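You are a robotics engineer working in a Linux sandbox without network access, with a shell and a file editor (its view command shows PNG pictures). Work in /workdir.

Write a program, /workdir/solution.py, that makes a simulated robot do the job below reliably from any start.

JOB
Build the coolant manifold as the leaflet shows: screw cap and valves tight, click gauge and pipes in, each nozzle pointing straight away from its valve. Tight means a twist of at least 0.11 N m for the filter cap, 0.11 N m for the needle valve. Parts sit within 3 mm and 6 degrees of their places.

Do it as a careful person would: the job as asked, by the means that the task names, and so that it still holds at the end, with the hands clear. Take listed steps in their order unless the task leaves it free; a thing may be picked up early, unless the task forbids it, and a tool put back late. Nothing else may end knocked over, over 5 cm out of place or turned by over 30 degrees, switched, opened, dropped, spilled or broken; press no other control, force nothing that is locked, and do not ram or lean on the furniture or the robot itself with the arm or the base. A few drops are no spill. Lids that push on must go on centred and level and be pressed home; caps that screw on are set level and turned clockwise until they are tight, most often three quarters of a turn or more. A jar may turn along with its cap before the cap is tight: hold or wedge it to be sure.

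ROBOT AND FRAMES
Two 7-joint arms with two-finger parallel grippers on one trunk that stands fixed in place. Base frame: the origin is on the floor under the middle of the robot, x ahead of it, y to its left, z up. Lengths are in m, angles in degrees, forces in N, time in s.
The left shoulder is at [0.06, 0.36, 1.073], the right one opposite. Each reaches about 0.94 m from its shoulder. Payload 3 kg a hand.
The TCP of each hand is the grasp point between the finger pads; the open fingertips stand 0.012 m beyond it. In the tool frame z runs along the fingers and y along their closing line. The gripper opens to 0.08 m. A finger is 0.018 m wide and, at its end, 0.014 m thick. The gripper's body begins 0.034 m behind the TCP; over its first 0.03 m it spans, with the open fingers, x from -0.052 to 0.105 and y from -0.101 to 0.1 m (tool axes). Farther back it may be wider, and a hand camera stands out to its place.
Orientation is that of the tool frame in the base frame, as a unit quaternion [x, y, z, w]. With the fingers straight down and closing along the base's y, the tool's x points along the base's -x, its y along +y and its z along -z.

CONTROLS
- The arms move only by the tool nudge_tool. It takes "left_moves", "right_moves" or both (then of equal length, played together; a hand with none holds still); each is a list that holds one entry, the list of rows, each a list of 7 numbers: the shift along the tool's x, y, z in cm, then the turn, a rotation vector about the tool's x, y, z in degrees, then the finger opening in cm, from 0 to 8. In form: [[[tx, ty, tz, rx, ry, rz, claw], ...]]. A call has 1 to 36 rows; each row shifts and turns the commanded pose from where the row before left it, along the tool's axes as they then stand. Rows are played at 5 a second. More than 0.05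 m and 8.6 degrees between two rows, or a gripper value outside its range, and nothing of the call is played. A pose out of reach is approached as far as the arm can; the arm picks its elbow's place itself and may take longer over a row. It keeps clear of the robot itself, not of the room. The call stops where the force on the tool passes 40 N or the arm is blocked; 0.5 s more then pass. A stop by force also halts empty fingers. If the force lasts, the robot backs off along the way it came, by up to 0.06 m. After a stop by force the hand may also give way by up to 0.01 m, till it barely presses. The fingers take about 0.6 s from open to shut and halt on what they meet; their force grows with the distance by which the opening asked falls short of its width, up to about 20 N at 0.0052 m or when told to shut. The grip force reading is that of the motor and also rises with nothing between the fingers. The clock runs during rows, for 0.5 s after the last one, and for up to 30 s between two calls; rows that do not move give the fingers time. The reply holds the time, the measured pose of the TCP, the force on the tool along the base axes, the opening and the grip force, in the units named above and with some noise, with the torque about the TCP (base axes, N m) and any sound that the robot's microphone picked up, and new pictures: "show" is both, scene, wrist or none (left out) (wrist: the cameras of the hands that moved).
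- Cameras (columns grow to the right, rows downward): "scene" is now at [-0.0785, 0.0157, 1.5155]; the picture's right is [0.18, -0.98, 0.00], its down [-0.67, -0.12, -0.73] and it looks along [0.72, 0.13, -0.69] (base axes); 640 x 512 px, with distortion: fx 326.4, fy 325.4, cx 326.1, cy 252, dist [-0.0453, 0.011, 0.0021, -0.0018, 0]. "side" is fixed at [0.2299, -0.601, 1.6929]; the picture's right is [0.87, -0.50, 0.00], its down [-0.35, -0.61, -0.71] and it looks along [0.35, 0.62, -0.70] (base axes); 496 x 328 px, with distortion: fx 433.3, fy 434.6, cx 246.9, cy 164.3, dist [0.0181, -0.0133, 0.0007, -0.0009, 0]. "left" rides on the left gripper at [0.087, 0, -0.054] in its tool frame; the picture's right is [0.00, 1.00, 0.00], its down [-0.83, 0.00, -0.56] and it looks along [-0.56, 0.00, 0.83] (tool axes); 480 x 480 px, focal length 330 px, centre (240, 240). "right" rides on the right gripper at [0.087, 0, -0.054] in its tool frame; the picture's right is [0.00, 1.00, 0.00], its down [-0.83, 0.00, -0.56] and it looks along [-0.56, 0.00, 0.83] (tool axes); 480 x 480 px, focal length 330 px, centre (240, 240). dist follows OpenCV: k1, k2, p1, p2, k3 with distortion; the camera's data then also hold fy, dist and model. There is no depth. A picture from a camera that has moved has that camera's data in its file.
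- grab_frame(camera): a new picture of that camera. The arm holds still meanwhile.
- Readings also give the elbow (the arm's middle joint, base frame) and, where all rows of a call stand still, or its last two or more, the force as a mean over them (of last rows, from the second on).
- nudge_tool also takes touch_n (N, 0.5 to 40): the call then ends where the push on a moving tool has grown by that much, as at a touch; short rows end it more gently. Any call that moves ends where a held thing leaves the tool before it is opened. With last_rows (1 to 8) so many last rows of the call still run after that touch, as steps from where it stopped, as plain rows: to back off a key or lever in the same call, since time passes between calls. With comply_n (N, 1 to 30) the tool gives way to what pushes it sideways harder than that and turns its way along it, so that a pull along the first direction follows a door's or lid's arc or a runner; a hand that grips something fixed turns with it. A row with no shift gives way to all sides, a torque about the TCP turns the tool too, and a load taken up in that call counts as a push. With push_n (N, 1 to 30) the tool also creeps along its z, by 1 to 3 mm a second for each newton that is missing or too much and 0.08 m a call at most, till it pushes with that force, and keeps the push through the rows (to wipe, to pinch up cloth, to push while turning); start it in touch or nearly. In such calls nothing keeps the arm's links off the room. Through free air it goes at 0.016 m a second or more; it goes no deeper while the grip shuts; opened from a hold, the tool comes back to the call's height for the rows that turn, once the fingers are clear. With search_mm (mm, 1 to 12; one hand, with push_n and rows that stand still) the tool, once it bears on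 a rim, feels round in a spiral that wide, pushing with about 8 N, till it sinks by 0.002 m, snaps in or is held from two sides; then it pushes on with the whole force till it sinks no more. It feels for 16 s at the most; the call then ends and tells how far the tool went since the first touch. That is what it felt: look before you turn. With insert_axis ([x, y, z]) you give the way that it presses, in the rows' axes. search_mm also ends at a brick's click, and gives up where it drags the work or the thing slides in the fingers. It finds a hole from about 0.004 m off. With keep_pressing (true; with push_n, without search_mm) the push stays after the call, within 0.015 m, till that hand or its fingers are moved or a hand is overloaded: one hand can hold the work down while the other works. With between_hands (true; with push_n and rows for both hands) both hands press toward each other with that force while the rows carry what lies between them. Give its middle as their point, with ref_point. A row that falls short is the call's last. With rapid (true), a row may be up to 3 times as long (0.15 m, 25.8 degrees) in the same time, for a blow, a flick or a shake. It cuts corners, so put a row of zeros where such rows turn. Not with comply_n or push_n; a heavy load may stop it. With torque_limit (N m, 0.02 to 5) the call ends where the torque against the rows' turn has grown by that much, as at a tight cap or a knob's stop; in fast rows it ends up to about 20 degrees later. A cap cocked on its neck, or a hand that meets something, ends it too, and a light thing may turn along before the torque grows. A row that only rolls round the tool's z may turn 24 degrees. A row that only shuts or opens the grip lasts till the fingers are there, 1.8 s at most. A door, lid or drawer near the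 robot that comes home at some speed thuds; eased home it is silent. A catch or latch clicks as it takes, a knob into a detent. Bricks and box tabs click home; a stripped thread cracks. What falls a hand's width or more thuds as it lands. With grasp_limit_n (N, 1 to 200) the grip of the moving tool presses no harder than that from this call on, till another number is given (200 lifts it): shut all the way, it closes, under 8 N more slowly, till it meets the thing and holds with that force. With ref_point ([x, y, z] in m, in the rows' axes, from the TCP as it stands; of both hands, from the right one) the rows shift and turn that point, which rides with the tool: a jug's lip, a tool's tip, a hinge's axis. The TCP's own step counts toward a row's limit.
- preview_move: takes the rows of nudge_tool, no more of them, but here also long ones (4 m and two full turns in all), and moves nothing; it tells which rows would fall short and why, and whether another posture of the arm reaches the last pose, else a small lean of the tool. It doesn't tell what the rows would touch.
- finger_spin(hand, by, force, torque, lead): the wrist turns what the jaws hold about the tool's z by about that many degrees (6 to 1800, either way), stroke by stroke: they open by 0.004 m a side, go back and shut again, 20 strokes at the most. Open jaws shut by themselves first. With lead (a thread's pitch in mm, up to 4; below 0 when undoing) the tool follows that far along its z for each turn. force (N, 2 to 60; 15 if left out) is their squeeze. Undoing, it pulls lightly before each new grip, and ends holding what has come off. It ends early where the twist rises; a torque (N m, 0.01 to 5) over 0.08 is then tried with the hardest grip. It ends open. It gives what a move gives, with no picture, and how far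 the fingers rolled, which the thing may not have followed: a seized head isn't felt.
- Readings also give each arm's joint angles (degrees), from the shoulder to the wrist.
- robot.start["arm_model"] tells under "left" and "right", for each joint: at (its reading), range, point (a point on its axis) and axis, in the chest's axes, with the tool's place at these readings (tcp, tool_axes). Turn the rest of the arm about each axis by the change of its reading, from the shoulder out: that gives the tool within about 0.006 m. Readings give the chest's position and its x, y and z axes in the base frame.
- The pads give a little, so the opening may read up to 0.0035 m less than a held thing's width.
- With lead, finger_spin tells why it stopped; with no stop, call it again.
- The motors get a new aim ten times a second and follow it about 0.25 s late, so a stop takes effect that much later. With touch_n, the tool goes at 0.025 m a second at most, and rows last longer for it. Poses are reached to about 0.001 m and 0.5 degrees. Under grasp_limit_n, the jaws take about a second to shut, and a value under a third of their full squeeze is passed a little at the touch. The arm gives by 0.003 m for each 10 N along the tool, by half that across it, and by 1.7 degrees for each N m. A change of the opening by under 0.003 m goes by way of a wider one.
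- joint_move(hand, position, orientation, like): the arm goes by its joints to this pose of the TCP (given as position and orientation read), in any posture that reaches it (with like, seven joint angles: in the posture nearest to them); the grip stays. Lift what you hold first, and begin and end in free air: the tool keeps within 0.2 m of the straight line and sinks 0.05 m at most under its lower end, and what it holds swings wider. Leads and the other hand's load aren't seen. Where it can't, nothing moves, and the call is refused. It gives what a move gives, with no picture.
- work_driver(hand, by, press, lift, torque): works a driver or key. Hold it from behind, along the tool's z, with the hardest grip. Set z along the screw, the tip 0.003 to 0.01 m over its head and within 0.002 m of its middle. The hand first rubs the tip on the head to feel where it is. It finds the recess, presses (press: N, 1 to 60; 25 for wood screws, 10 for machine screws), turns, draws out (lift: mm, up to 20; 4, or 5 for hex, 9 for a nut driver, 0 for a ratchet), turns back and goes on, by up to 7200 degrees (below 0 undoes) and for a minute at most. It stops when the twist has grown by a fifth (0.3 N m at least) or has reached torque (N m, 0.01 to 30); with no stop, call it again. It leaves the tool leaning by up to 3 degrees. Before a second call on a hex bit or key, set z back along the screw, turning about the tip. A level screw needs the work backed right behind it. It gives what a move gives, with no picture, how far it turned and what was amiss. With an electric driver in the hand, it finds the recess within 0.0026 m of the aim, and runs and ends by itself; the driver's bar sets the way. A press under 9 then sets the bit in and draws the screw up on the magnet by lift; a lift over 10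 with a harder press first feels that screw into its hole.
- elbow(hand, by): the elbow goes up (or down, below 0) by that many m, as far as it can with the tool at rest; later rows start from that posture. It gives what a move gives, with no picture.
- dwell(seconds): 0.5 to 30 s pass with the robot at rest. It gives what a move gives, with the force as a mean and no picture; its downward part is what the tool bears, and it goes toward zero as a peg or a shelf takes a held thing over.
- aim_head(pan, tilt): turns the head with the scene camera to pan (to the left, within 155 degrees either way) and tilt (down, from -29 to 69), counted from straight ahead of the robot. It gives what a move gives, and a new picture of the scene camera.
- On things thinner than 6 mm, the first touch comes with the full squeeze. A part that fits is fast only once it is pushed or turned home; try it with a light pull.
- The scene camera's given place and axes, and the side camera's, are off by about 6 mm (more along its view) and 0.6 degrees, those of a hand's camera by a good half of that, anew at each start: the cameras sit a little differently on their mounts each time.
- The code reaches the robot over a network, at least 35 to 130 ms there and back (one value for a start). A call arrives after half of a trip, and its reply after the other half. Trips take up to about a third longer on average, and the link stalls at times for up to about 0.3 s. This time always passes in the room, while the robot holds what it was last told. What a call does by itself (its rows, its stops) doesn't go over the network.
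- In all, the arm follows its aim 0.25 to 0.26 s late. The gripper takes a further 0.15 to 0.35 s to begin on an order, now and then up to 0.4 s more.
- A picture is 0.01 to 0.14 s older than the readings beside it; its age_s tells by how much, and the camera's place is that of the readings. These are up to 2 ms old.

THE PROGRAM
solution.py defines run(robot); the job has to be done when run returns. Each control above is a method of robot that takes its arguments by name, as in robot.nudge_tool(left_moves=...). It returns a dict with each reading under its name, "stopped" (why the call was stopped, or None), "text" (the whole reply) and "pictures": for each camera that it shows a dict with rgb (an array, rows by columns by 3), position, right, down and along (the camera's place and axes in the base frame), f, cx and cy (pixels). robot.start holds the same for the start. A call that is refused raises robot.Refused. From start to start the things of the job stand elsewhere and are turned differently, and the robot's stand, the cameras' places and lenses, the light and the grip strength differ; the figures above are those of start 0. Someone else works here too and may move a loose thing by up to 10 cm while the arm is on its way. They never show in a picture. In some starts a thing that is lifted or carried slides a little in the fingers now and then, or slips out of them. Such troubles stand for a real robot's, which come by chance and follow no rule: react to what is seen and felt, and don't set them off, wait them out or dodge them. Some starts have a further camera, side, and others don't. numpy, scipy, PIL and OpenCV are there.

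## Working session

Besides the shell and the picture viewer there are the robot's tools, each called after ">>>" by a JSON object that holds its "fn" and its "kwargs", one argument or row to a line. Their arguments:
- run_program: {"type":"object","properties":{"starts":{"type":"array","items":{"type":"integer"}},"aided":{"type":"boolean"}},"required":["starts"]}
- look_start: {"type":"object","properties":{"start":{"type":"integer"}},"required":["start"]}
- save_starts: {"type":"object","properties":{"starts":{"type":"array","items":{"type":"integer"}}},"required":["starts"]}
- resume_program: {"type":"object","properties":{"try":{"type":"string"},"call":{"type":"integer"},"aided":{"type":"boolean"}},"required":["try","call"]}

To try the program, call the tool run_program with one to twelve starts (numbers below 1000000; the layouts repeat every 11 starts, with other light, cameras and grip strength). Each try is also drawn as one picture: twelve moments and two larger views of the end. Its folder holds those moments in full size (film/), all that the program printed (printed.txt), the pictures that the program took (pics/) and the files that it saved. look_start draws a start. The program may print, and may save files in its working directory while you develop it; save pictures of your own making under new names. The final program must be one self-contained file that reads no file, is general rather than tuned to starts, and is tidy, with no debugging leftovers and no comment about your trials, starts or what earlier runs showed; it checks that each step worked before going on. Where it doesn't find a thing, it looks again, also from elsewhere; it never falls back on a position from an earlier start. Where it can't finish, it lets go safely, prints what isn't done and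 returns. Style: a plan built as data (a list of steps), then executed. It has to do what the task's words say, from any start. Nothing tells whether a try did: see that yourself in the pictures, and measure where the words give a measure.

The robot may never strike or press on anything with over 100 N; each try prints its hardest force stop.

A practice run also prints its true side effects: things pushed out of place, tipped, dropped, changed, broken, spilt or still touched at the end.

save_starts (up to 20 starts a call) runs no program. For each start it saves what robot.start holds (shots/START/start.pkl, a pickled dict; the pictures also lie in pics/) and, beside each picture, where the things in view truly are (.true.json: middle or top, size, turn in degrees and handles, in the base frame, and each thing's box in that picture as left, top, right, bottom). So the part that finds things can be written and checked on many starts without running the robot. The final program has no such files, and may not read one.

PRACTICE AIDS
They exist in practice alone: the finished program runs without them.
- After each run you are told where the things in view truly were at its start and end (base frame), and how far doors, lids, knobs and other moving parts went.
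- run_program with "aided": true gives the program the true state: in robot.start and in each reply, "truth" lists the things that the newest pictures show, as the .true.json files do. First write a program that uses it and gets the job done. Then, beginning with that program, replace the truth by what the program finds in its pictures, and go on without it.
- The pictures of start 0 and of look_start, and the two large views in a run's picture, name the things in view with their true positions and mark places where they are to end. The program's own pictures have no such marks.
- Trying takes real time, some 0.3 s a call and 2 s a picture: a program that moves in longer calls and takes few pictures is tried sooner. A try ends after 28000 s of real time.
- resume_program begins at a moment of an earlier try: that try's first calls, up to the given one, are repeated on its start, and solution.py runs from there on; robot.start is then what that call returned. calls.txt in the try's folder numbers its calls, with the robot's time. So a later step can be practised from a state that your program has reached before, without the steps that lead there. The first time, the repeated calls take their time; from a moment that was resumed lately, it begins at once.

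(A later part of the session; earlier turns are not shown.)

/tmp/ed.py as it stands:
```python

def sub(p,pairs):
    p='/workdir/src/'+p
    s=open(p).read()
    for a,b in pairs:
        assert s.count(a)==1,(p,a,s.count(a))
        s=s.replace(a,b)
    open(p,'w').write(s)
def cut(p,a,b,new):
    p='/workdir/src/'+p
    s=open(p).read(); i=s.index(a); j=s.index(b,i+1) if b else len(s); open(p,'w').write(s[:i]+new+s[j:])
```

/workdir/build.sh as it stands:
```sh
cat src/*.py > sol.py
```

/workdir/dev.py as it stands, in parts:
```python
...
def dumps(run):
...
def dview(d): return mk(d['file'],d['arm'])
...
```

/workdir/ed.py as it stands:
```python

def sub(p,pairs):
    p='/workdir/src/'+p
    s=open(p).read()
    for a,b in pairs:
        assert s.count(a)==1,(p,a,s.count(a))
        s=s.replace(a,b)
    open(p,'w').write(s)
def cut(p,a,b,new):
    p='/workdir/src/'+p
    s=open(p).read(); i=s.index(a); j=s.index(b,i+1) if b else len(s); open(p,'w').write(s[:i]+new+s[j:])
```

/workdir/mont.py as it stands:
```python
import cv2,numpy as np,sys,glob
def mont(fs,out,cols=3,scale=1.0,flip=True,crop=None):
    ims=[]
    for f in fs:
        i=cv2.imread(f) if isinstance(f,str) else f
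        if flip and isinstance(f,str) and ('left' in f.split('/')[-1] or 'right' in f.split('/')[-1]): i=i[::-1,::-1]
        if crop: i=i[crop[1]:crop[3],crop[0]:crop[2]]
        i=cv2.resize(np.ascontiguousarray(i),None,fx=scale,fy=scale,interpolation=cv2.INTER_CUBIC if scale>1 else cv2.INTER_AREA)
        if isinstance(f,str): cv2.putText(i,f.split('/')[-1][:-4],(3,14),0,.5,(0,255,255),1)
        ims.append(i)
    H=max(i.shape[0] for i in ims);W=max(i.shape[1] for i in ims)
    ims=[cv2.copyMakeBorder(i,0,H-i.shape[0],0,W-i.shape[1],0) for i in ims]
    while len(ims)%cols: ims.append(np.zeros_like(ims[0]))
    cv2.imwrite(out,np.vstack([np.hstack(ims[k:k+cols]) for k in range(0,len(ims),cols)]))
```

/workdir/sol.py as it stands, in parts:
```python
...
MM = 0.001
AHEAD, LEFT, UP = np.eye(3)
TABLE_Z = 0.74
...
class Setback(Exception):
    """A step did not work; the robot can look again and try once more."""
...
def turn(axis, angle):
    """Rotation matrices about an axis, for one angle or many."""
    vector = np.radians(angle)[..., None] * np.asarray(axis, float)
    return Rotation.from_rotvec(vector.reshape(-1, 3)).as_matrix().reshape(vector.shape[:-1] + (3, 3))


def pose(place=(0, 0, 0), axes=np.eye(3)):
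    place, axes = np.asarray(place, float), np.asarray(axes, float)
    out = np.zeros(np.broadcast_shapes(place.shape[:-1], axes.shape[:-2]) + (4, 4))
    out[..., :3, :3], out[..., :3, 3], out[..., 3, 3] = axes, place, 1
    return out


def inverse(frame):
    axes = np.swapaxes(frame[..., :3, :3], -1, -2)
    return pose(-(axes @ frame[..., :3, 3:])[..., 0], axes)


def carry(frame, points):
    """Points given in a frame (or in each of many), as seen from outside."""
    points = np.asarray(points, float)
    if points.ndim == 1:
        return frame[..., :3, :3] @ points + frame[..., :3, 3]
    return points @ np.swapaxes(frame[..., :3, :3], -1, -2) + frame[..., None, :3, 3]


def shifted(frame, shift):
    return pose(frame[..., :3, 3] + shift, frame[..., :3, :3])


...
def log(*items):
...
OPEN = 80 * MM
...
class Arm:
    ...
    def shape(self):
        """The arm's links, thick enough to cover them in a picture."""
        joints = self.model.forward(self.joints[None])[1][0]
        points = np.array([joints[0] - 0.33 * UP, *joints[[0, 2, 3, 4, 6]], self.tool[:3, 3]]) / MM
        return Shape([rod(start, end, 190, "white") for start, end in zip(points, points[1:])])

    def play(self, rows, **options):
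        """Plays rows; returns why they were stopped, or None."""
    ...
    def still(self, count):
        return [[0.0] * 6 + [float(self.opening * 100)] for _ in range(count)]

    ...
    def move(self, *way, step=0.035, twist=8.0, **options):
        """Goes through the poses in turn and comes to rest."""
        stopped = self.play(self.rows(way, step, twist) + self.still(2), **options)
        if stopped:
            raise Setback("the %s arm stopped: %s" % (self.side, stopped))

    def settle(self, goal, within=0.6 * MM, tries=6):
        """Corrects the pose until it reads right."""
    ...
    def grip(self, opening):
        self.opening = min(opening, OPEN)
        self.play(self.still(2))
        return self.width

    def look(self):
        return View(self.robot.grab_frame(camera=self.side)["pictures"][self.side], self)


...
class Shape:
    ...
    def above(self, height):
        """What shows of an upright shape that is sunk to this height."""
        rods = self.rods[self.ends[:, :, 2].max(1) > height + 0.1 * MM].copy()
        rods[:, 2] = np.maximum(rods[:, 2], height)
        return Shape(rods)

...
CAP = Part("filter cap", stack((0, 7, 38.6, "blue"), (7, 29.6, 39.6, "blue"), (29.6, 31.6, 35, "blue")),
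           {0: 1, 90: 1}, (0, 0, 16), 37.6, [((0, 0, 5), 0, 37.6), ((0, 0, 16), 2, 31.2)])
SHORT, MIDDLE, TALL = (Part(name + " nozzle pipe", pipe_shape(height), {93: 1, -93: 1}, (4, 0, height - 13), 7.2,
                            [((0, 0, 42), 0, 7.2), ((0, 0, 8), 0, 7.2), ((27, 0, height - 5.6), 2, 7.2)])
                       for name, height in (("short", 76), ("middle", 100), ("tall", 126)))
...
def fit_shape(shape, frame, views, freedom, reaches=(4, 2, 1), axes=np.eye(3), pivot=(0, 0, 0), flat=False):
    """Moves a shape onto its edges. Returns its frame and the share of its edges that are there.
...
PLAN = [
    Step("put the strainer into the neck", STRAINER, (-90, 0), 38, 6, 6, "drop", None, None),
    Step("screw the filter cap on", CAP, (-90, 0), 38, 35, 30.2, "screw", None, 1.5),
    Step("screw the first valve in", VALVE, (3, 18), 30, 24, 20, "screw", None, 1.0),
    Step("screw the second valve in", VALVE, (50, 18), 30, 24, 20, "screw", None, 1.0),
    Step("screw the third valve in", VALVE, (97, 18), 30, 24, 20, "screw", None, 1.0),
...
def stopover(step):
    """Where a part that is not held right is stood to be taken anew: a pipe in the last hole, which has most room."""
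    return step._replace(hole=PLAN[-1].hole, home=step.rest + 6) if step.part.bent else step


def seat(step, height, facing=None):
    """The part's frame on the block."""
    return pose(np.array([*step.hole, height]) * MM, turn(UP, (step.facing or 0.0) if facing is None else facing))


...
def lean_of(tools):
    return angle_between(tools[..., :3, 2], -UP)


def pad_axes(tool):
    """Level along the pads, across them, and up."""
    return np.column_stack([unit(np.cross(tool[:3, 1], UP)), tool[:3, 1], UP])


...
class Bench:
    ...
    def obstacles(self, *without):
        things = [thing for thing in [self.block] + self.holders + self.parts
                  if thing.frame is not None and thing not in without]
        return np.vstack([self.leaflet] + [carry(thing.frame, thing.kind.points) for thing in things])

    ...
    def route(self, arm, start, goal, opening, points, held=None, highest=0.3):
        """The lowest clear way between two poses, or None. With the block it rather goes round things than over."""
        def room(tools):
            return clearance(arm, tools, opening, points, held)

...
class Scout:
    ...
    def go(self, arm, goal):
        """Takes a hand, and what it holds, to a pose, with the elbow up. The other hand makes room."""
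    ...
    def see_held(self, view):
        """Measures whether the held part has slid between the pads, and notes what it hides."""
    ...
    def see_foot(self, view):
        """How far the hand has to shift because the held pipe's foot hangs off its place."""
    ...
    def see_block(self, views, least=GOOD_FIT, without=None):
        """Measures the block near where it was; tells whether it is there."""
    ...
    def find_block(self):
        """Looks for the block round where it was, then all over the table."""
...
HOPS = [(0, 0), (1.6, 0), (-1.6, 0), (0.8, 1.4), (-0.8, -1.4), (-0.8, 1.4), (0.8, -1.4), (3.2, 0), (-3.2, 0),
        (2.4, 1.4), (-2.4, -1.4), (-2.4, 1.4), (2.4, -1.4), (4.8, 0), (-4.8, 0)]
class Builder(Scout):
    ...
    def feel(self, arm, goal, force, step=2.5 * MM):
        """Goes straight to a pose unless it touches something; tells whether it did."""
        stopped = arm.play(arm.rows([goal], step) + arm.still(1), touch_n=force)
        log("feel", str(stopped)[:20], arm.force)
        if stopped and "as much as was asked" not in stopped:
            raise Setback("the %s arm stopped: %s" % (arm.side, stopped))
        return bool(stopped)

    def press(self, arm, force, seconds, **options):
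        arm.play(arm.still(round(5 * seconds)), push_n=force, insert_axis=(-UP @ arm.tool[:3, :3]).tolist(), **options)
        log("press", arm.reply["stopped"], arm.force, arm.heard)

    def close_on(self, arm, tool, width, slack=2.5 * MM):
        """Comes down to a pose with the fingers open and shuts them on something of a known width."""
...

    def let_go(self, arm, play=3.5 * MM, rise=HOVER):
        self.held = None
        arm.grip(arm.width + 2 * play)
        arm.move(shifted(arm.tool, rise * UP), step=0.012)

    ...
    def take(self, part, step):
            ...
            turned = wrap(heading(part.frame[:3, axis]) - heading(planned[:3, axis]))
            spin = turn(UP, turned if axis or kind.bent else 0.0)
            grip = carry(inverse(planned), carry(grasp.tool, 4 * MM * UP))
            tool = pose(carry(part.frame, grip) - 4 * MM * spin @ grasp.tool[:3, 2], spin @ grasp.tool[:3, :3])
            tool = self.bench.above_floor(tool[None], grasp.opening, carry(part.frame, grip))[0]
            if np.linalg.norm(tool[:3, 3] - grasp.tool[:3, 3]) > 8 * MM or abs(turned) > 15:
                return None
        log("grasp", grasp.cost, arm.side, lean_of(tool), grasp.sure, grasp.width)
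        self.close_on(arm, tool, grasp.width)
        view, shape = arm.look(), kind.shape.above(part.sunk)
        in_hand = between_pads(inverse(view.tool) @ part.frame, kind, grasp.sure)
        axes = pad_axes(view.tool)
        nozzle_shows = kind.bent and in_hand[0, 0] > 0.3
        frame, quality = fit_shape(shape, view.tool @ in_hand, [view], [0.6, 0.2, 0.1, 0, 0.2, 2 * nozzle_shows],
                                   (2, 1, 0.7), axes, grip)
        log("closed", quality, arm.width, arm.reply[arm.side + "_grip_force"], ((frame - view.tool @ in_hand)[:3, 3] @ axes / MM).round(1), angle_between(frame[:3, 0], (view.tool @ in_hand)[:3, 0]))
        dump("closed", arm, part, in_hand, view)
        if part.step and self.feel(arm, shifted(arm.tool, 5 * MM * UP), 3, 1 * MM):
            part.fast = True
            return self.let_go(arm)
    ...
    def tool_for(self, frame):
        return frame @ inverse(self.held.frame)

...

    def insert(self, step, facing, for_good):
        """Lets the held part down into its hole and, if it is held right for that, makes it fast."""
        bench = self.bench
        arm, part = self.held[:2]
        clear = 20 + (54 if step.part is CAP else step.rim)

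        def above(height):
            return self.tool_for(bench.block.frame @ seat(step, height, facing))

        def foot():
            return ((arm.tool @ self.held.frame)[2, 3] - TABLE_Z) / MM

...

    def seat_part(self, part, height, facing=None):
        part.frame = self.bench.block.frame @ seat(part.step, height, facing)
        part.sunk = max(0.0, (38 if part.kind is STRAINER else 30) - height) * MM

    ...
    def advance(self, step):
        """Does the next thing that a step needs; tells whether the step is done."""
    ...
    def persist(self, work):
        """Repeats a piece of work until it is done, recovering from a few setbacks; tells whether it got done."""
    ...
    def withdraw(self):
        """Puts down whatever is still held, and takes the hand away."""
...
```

View /tmp/m.png

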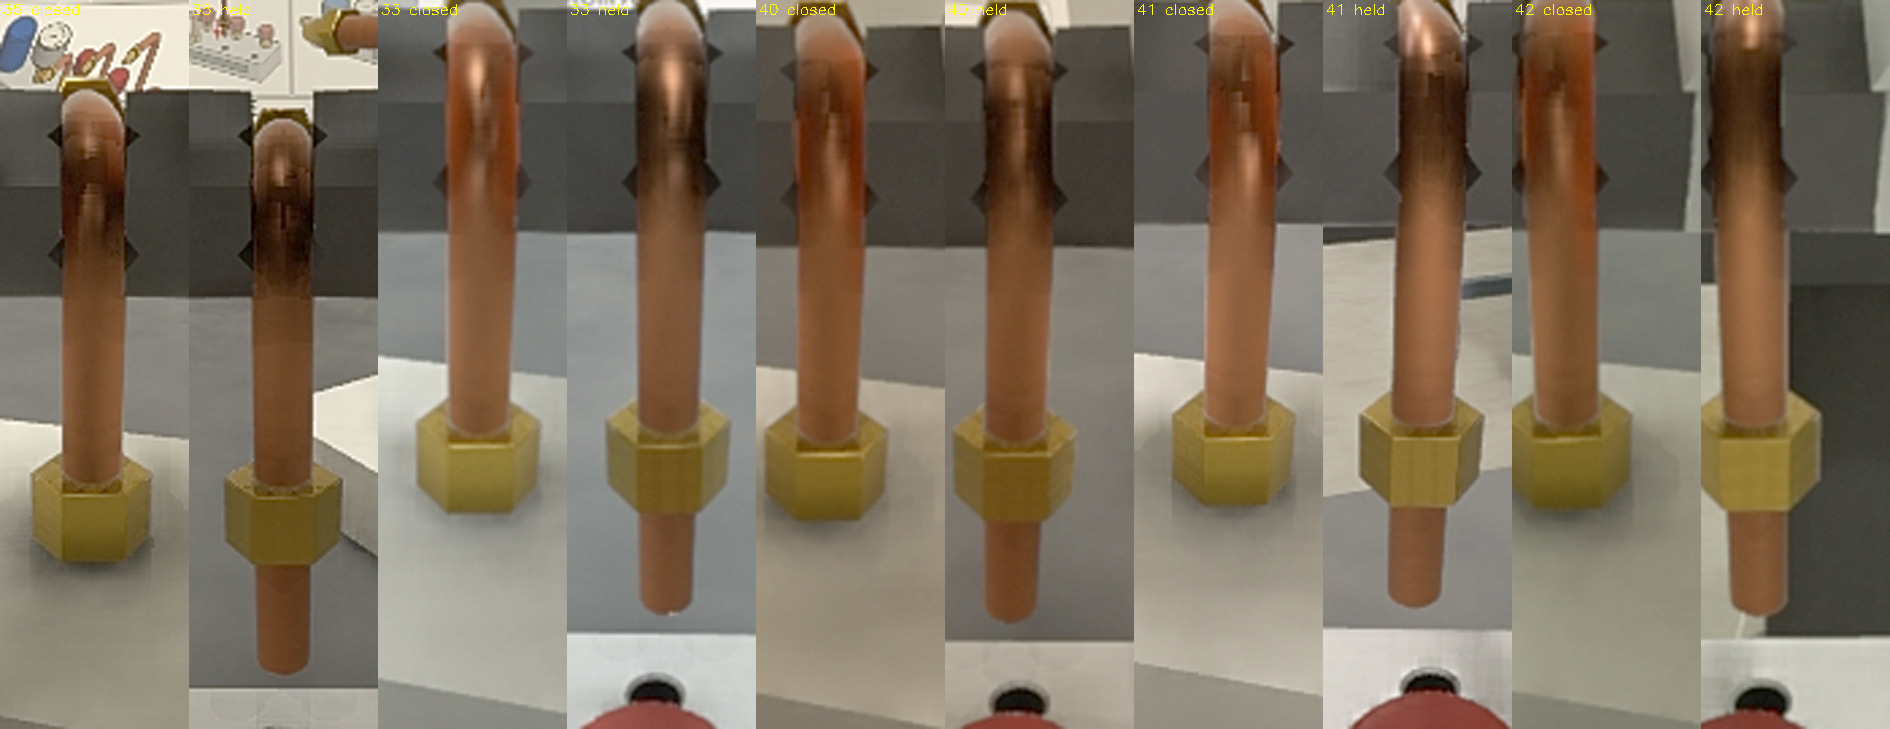

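```bash
cd /workdir && cat > t8.py <<'E'
from dev import *
for s in (35,33,36,40):
    D=[d for d in dumps('runs/016_start%d'%s) if d['kind'].startswith('short')]
    for d in D[:3] if s==35 else D[:2]:
        v=dview(d); start=v.tool@d['frame']; axes=pad_axes(v.tool); shape=SHORT.shape if d['tag']=='held' else SHORT.shape.above(.02)
        piv=SHORT.grip; R=[]
        for a in (-6,-3,0,3,6):
          for z in (-5,-2.5,0):
            for t in (-8,-4,0,4,8):
                c=carry(start,piv); sp=turn(axes[:,1],t); f=pose(c+axes@np.array([a,0,z])*MM-sp@c,sp)@start
                f,q=fit_shape(shape,f,[v],[2,.5,2,.5,2,1],(2,1,.7),axes,piv)
                rel=f[:3,:3]@start[:3,:3].T
                R.append((q,((carry(f,piv)-c)@axes/MM).round(1),((f-start)[:3,3]@axes/MM).round(1),(np.degrees(Rotation.from_matrix(rel).as_rotvec())@axes).round(1)))
        R.sort(key=lambda r:-r[0]); print(s,d['tag'],'y.x',(axes[:,0]@start[:3,0]).round(1))
        for r in R[:12:3]: print('   q%.3f grip'%r[0],r[1],'foot',r[2],'rot',r[3])
E
OMP_NUM_THREADS=1 python3 t8.py; grep -n "short nozzle" -A3 runs/016_start35/log.txt | sed -n 1,40p | cut -c1-150 | tail -22
```

```text
35 closed y.x 1.0
   q0.682 grip [ 2.4  0.1 -0.2] foot [-1.   0.5  0.1] rot [0.4 3.1 1.1]
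   q0.650 grip [ 2.2  0.1 -0.1] foot [-1.1  0.5  0.2] rot [0.4 3.  0.7]
   q0.648 grip [ 2.6  0.2 -0.1] foot [-1.3  0.5  0.2] rot [0.4 3.5 1.5]
   q0.636 grip [ 2.4  0.2 -0.8] foot [ 1.1  0.4 -0.7] rot [0.3 1.2 0.8]
35 held y.x 1.0
   q0.713 grip [ 5.1  0.  -2.3] foot [-1.9 -0.1 -1.4] rot [-0.1  6.4  0.1]
   q0.706 grip [ 6.2  0.  -2.7] foot [-0.4 -0.1 -1.9] rot [-0.1  6.   0.1]
   q0.700 grip [ 7.1  0.  -3.7] foot [ 2.4 -0.1 -3.2] rot [-0.1  4.3  0. ]
   q0.691 grip [ 7.3  0.  -3.8] foot [ 2.7 -0.1 -3.3] rot [-0.1  4.2 -0. ]
35 held y.x 0.8
   q0.704 grip [ 3.3  0.  -6. ] foot [-1.1 -0.1 -2.1] rot [ 0.   5.4 -0.3]
   q0.692 grip [ 3.7  0.  -7.1] foot [-0.4 -0.2 -3.5] rot [-0.2  4.9 -0.4]
   q0.687 grip [ 2.8 -0.  -5.2] foot [-1.9 -0.1 -1. ] rot [ 0.   5.8 -0.4]
   q0.667 grip [ 2.2 -0.  -2.8] foot [-4.5 -0.1  3.6] rot [ 0.   8.4 -0.8]
33 closed y.x 1.0
   q0.709 grip [1.5 0.1 0.6] foot [-2.3 -0.1  1. ] rot [-0.1  3.5  1.2]
   q0.692 grip [1.7 0.1 0.7] foot [-2.8 -0.1  1.2] rot [-0.1  4.2  1.1]
   q0.669 grip [ 3.7 -0.1 -1.3] foot [ 2.2  0.2 -1.2] rot [0.4 1.4 1. ]
   q0.665 grip [ 2.1 -0.   0.8] foot [-4.7  0.   1.6] rot [0.1 6.2 0.2]
33 held y.x 1.0
   q0.755 grip [ 2.7 -0.  -1.7] foot [ 3.4  0.1 -1.8] rot [ 0.1 -0.7  0.7]
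   q0.738 grip [ 1.8 -0.  -1.2] foot [ 2.9  0.1 -1.3] rot [ 0.1 -1.  -0.3]
   q0.735 grip [ 2.  -0.  -1.2] foot [ 3.1  0.1 -1.3] rot [ 0.1 -1.  -0.1]
   q0.731 grip [ 3.5 -0.  -2.1] foot [ 4.   0.1 -2.2] rot [ 0.1 -0.5  0.7]
36 closed y.x 1.0
   q0.697 grip [1.2 0.5 0.5] foot [-1.8  0.6  0.7] rot [0.1 2.7 1.2]
   q0.676 grip [0.7 0.5 0.3] foot [-0.1  0.6  0.4] rot [0.2 0.8 0.7]
   q0.667 grip [0.7 0.5 0.2] foot [-0.1  0.6  0.3] rot [0.2 0.7 0.7]
   q0.662 grip [1.  0.5 0.1] foot [0.4 0.6 0.1] rot [0.2 0.6 0.7]
36 held y.x 1.0
   q0.733 grip [ 1.8  0.  -1.1] foot [ 2.4  0.9 -1.1] rot [ 0.9 -0.5  1. ]
   q0.723 grip [ 2.   0.  -1.3] foot [ 2.7  0.9 -1.3] rot [ 0.9 -0.6  1.1]
   q0.713 grip [ 2.5  0.  -1.6] foot [ 3.   0.9 -1.6] rot [ 0.9 -0.5  1.4]
   q0.711 grip [ 1.4 -0.  -1.4] foot [ 3.3  0.9 -1.5] rot [ 0.9 -1.8  1. ]
40 closed y.x 1.0
   q0.680 grip [ 1.9 -0.1 -1. ] foot [ 2.5  0.8 -1.1] rot [ 0.8 -0.5  0.4]
   q0.676 grip [ 2.2 -0.  -1.2] foot [ 2.9  0.6 -1.2] rot [ 0.6 -0.6  0. ]
   q0.665 grip [ 2.  -0.1  0. ] foot [-1.2  0.5  0.3] rot [ 0.5  2.9 -0.5]
   q0.662 grip [ 2.2 -0.1 -0.5] foot [ 1.2  0.5 -0.4] rot [0.6 0.9 0.2]
40 held y.x 1.0
   q0.660 grip [ 0.5 -0.3 -0.9] foot [ 1.7  1.6 -0.9] rot [ 1.7 -1.1  1. ]
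   q0.648 grip [ 2.6 -0.2 -1.3] foot [ 1.4  1.5 -1.2] rot [1.7 1.  1.8]
   q0.644 grip [ 3.2 -0.2 -1.9] foot [ 2.6  1.6 -1.8] rot [1.8 0.5 2.2]
   q0.641 grip [ 1.2 -0.3 -1.4] foot [ 2.4  1.6 -1.4] rot [ 1.8 -1.1  1.2]
330-1390 held 0.529 0.609 [0.0, 0.0, -1.1] 0
--
343:1416 SETBACK the short nozzle pipe doesn't go into its hole
344-1417 go right [609.3 29.1 990.7 y-178.3 t168.0] [872, 990]
345-1420 go joints 34 34 2 80 0 79 33 | 35 34 0 80 1 79 32
346-1422 held 0.509 0.609 [-0.0, 0.0, -0.3] 0
--
359:1450 SETBACK the short nozzle pipe doesn't go into its hole
360-1451 go right [609.4 29.3 990.7 y-178.3 t168.0] [871, 990]
361-1454 go joints 34 34 2 80 -1 78 33 | 35 34 0 80 0 78 32
362-1456 held 0.509 0.609 [-0.0, -0.0, -0.2] 0
--
375:1483 SETBACK the short nozzle pipe doesn't go into its hole
376-1485 go right [609.4 29.0 990.7 y-178.3 t168.0] [872, 990]
377-1488 go joints 33 34 3 80 -1 78 34 | 35 34 0 80 1 78 33
378-1490 held 0.526 0.609 [0.0, 0.0, -1.0] 1.21e-06
--
391:1514 SETBACK the short nozzle pipe doesn't go into its hole
392-1515 go right [609.3 28.8 990.7 y-178.3 t168.0] [874, 990]
393-1519 go joints 33 34 3 79 -1 79 34 | 35 34 0 79 1 79 33
394-1520 held 0.51 0.609 [-0.0, 0.1, -1.1] 8.54e-07
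--
```

```bash
cd /workdir && python3 - <<'E'
exec(open('/tmp/ed.py').read())
sub('25_plan.py',[('''    return step._replace(hole=PLAN[-1].hole, home=step.rest + 6) if step.part.bent else step
''','''    if step.part.bent:
        return step._replace(hole=PLAN[-1].hole, home=step.rest + 6)
    return step._replace(home=step.rest + 2)
'''),
('"""Where a part that is not held right is stood to be taken anew: a pipe in the last hole, which has most room."""',
 '"""Where a part that is not held right is let go, short of its click, to be taken anew. The last hole has most room."""')])
cut('50_build.py','    def insert(self','    def seat_part','''    def foot(self):
        """The height of the held part's foot above the table, in mm."""
        return ((self.held.arm.tool @ self.held.frame)[2, 3] - TABLE_Z) / MM

    def lifted_to(self, height):
        return shifted(self.held.arm.tool, (height - self.foot()) * MM * UP)

    def insert(self, step, facing, for_good):
        """Lets the held part down into its hole and, if it is held right for that, makes it fast."""
        bench = self.bench
        arm, part = self.held[:2]
        clear = 20 + (54 if step.part is CAP else step.rim)

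        def above(height):
            return self.tool_for(bench.block.frame @ seat(step, height, facing))

        self.go(arm, above(clear))
        view, planned = arm.look(), above(0)
        self.see_held(view)
        if not self.see_block([view]):
            return self.find_block()
        if np.linalg.norm((above(0) - planned)[:2, 3]) > 10 * MM:
            return None
        arm.heard = ""
        if step.fastening == "click":
            shift = self.find_mouth(above, step, self.see_foot(view) if part.kind.bent else np.zeros(3))
            if shift is not None and for_good:
                self.click(shifted(above(step.rest - 7), shift), step)
            elif shift is not None:
                self.feel(arm, shifted(above(step.home), shift), 3, 1.5 * MM)
        else:
            arm.settle(above(clear - 14), 0.4 * MM)
            self.let_down(above(step.rest - 7), step)
        log("in", self.foot(), arm.heard)
        if "snap" not in arm.heard and not -5 < self.foot() - (step.rest if for_good else step.home) < (4 if for_good else 6):
            arm.move(self.lifted_to(clear), step=5 * MM)
            raise Setback("the %s doesn't go into its hole" % part.kind.name)
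        part.step, part.fast = step, step.fastening == "drop" or "snap" in arm.heard
        self.seat_part(part, step.home if part.fast and for_good else step.rest, facing)
        if step.fastening == "screw" and lean_of(arm.tool) < 3:
            self.held = None
            return self.spin(arm, part)
        return self.let_go(arm)

    def let_down(self, goal, step):
        """Lowers a round part until it bears, and feels for the hole if that is too early."""
        arm = self.held.arm
        if self.feel(arm, goal, 3, 1.5 * MM):
            log("down", self.foot())
            if step.rest + 1.5 < self.foot() < step.rim - 1.5:
                self.press(arm, 7, 3)
            if self.foot() > step.rest + 1.8:
                self.press(arm, 8, 2, search_mm=4)
                log("searched", self.foot(), arm.reply["text"].split("first touch")[-1][:30])

    def find_mouth(self, above, step, aim):
        """Dips the held part's foot at spots round its aim until it sinks in; returns the shift to go on with, or None.

        A pipe would swing between the pads if its foot were dragged over the block, so it is lifted for each new spot.
        """
        arm, height = self.held.arm, step.rim + 6
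        axes = pad_axes(arm.tool)[:, :2]
        for hop in HOPS:
            shift = aim + axes @ hop * MM
            arm.settle(shifted(above(height), shift), 0.4 * MM)
            touched = self.feel(arm, shifted(above(max(step.rim - 8, step.home + 3)), shift), 7, 1 * MM)
            log("hop", hop, self.foot(), ((arm.tool - above(self.foot()))[:3, 3] @ axes / MM).round(1), (shift @ axes / MM).round(1))
            if not touched or self.foot() < step.rim - 4:
                return axes[:, 1] * (shift @ axes[:, 1]) if step.part.bent else shift
            height = self.foot() + 3
            arm.move(self.lifted_to(height))
        return None

    def click(self, goal, step):
        """Pushes the held part home. A pipe that jams half way may hang aslant, so it is tried at other slants."""
        arm, upright = self.held.arm, goal @ self.held.frame
        for slant in (0, 4, -4, 8, -8) if step.part.bent else (0,):
            spin = turn(goal[:3, 1], slant)
            slanted = pose(upright[:3, 3], spin @ upright[:3, :3]) @ inverse(self.held.frame)
            if slant:
                arm.move(self.lifted_to(step.rim - 5), step=2 * MM)
                arm.move(shifted(slanted, (self.foot() - step.rest + 7) * MM * UP), twist=1.0)
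            if self.feel(arm, slanted, 3, 1.5 * MM) and self.foot() > step.rest + 1.5:
                self.press(arm, 7, 3)
            log("down", self.foot(), slant)
            if "snap" in arm.heard or self.foot() < step.rest + 4:
                break
        for force in (10, 16):
            if "snap" not in arm.heard and -5 < self.foot() - step.rest < 4:
                self.press(arm, force, 2)

''')
sub('50_build.py',[('''        self.close_on(arm, tool, grasp.width)
        view, shape''','''        self.close_on(arm, tool, grasp.width)
        if kind.bent and grasp.sure:
            self.square_up(arm, tool)
        view, shape'''),
('''    def let_go(self''','''    def square_up(self, arm, tool):
        """Shuts the pads a second time, as a pipe that was taken askew is still a little askew after the first."""
        arm.grip(arm.width + 4 * MM)
        arm.settle(tool)
        arm.grip(0)

    def let_go(self''')])
E
cat > hook.py <<'E'


# ---- DEV ONLY: drop practice
import random as _random
DROP = lambda part: True
class Dropper(Builder):
    def __init__(self, robot):
        super().__init__(robot); self.dropped = set(); self.rng = _random.Random(int(abs(robot.start["left_force"][0]) * 1e3 + np.asarray(robot.start["pictures"]["scene"]["rgb"]).sum()))
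    def travel(self, arm, goal, without=()):
        held = self.held
        if held and held.thing is not self.bench.block and id(held.thing) not in self.dropped and DROP(held.thing):
            self.dropped.add(id(held.thing))
            way = self.bench.route(arm, arm.tool, goal, arm.width, self.bench.obstacles(held.thing), held)
            if way:
                rows = arm.rows(way, 0.02); k = self.rng.randint(1, max(1, min(20, len(rows) - 2)))
                rows = rows[:k + 2]
                for r in rows[max(0, k - 2):]: r[6] = float(min(8, arm.width * 100 + 0.5))
                arm.opening = min(OPEN, arm.width + 0.005)
                arm.play(rows + arm.still(4))
                log("DROPPED", held.thing.kind.name, k, arm.tool @ held.frame)
                raise Setback("practice drop")
        super().travel(arm, goal, without)
def run(robot):
    builder = Dropper(robot)
    if builder.persist(builder.survey):
        for step in STEPS:
            ok = builder.persist(lambda: builder.advance(step))
            log(("Done: " if ok else "FAILED: ") + step.title)
            if not ok:
                print("FAILED", step.title)
                builder.withdraw()
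    builder.withdraw()
STEPS = PLAN
E
sh build.sh && cat sol.py hook.py > solution.py && python3 -c "import solution"
```

```text
(no output)
```

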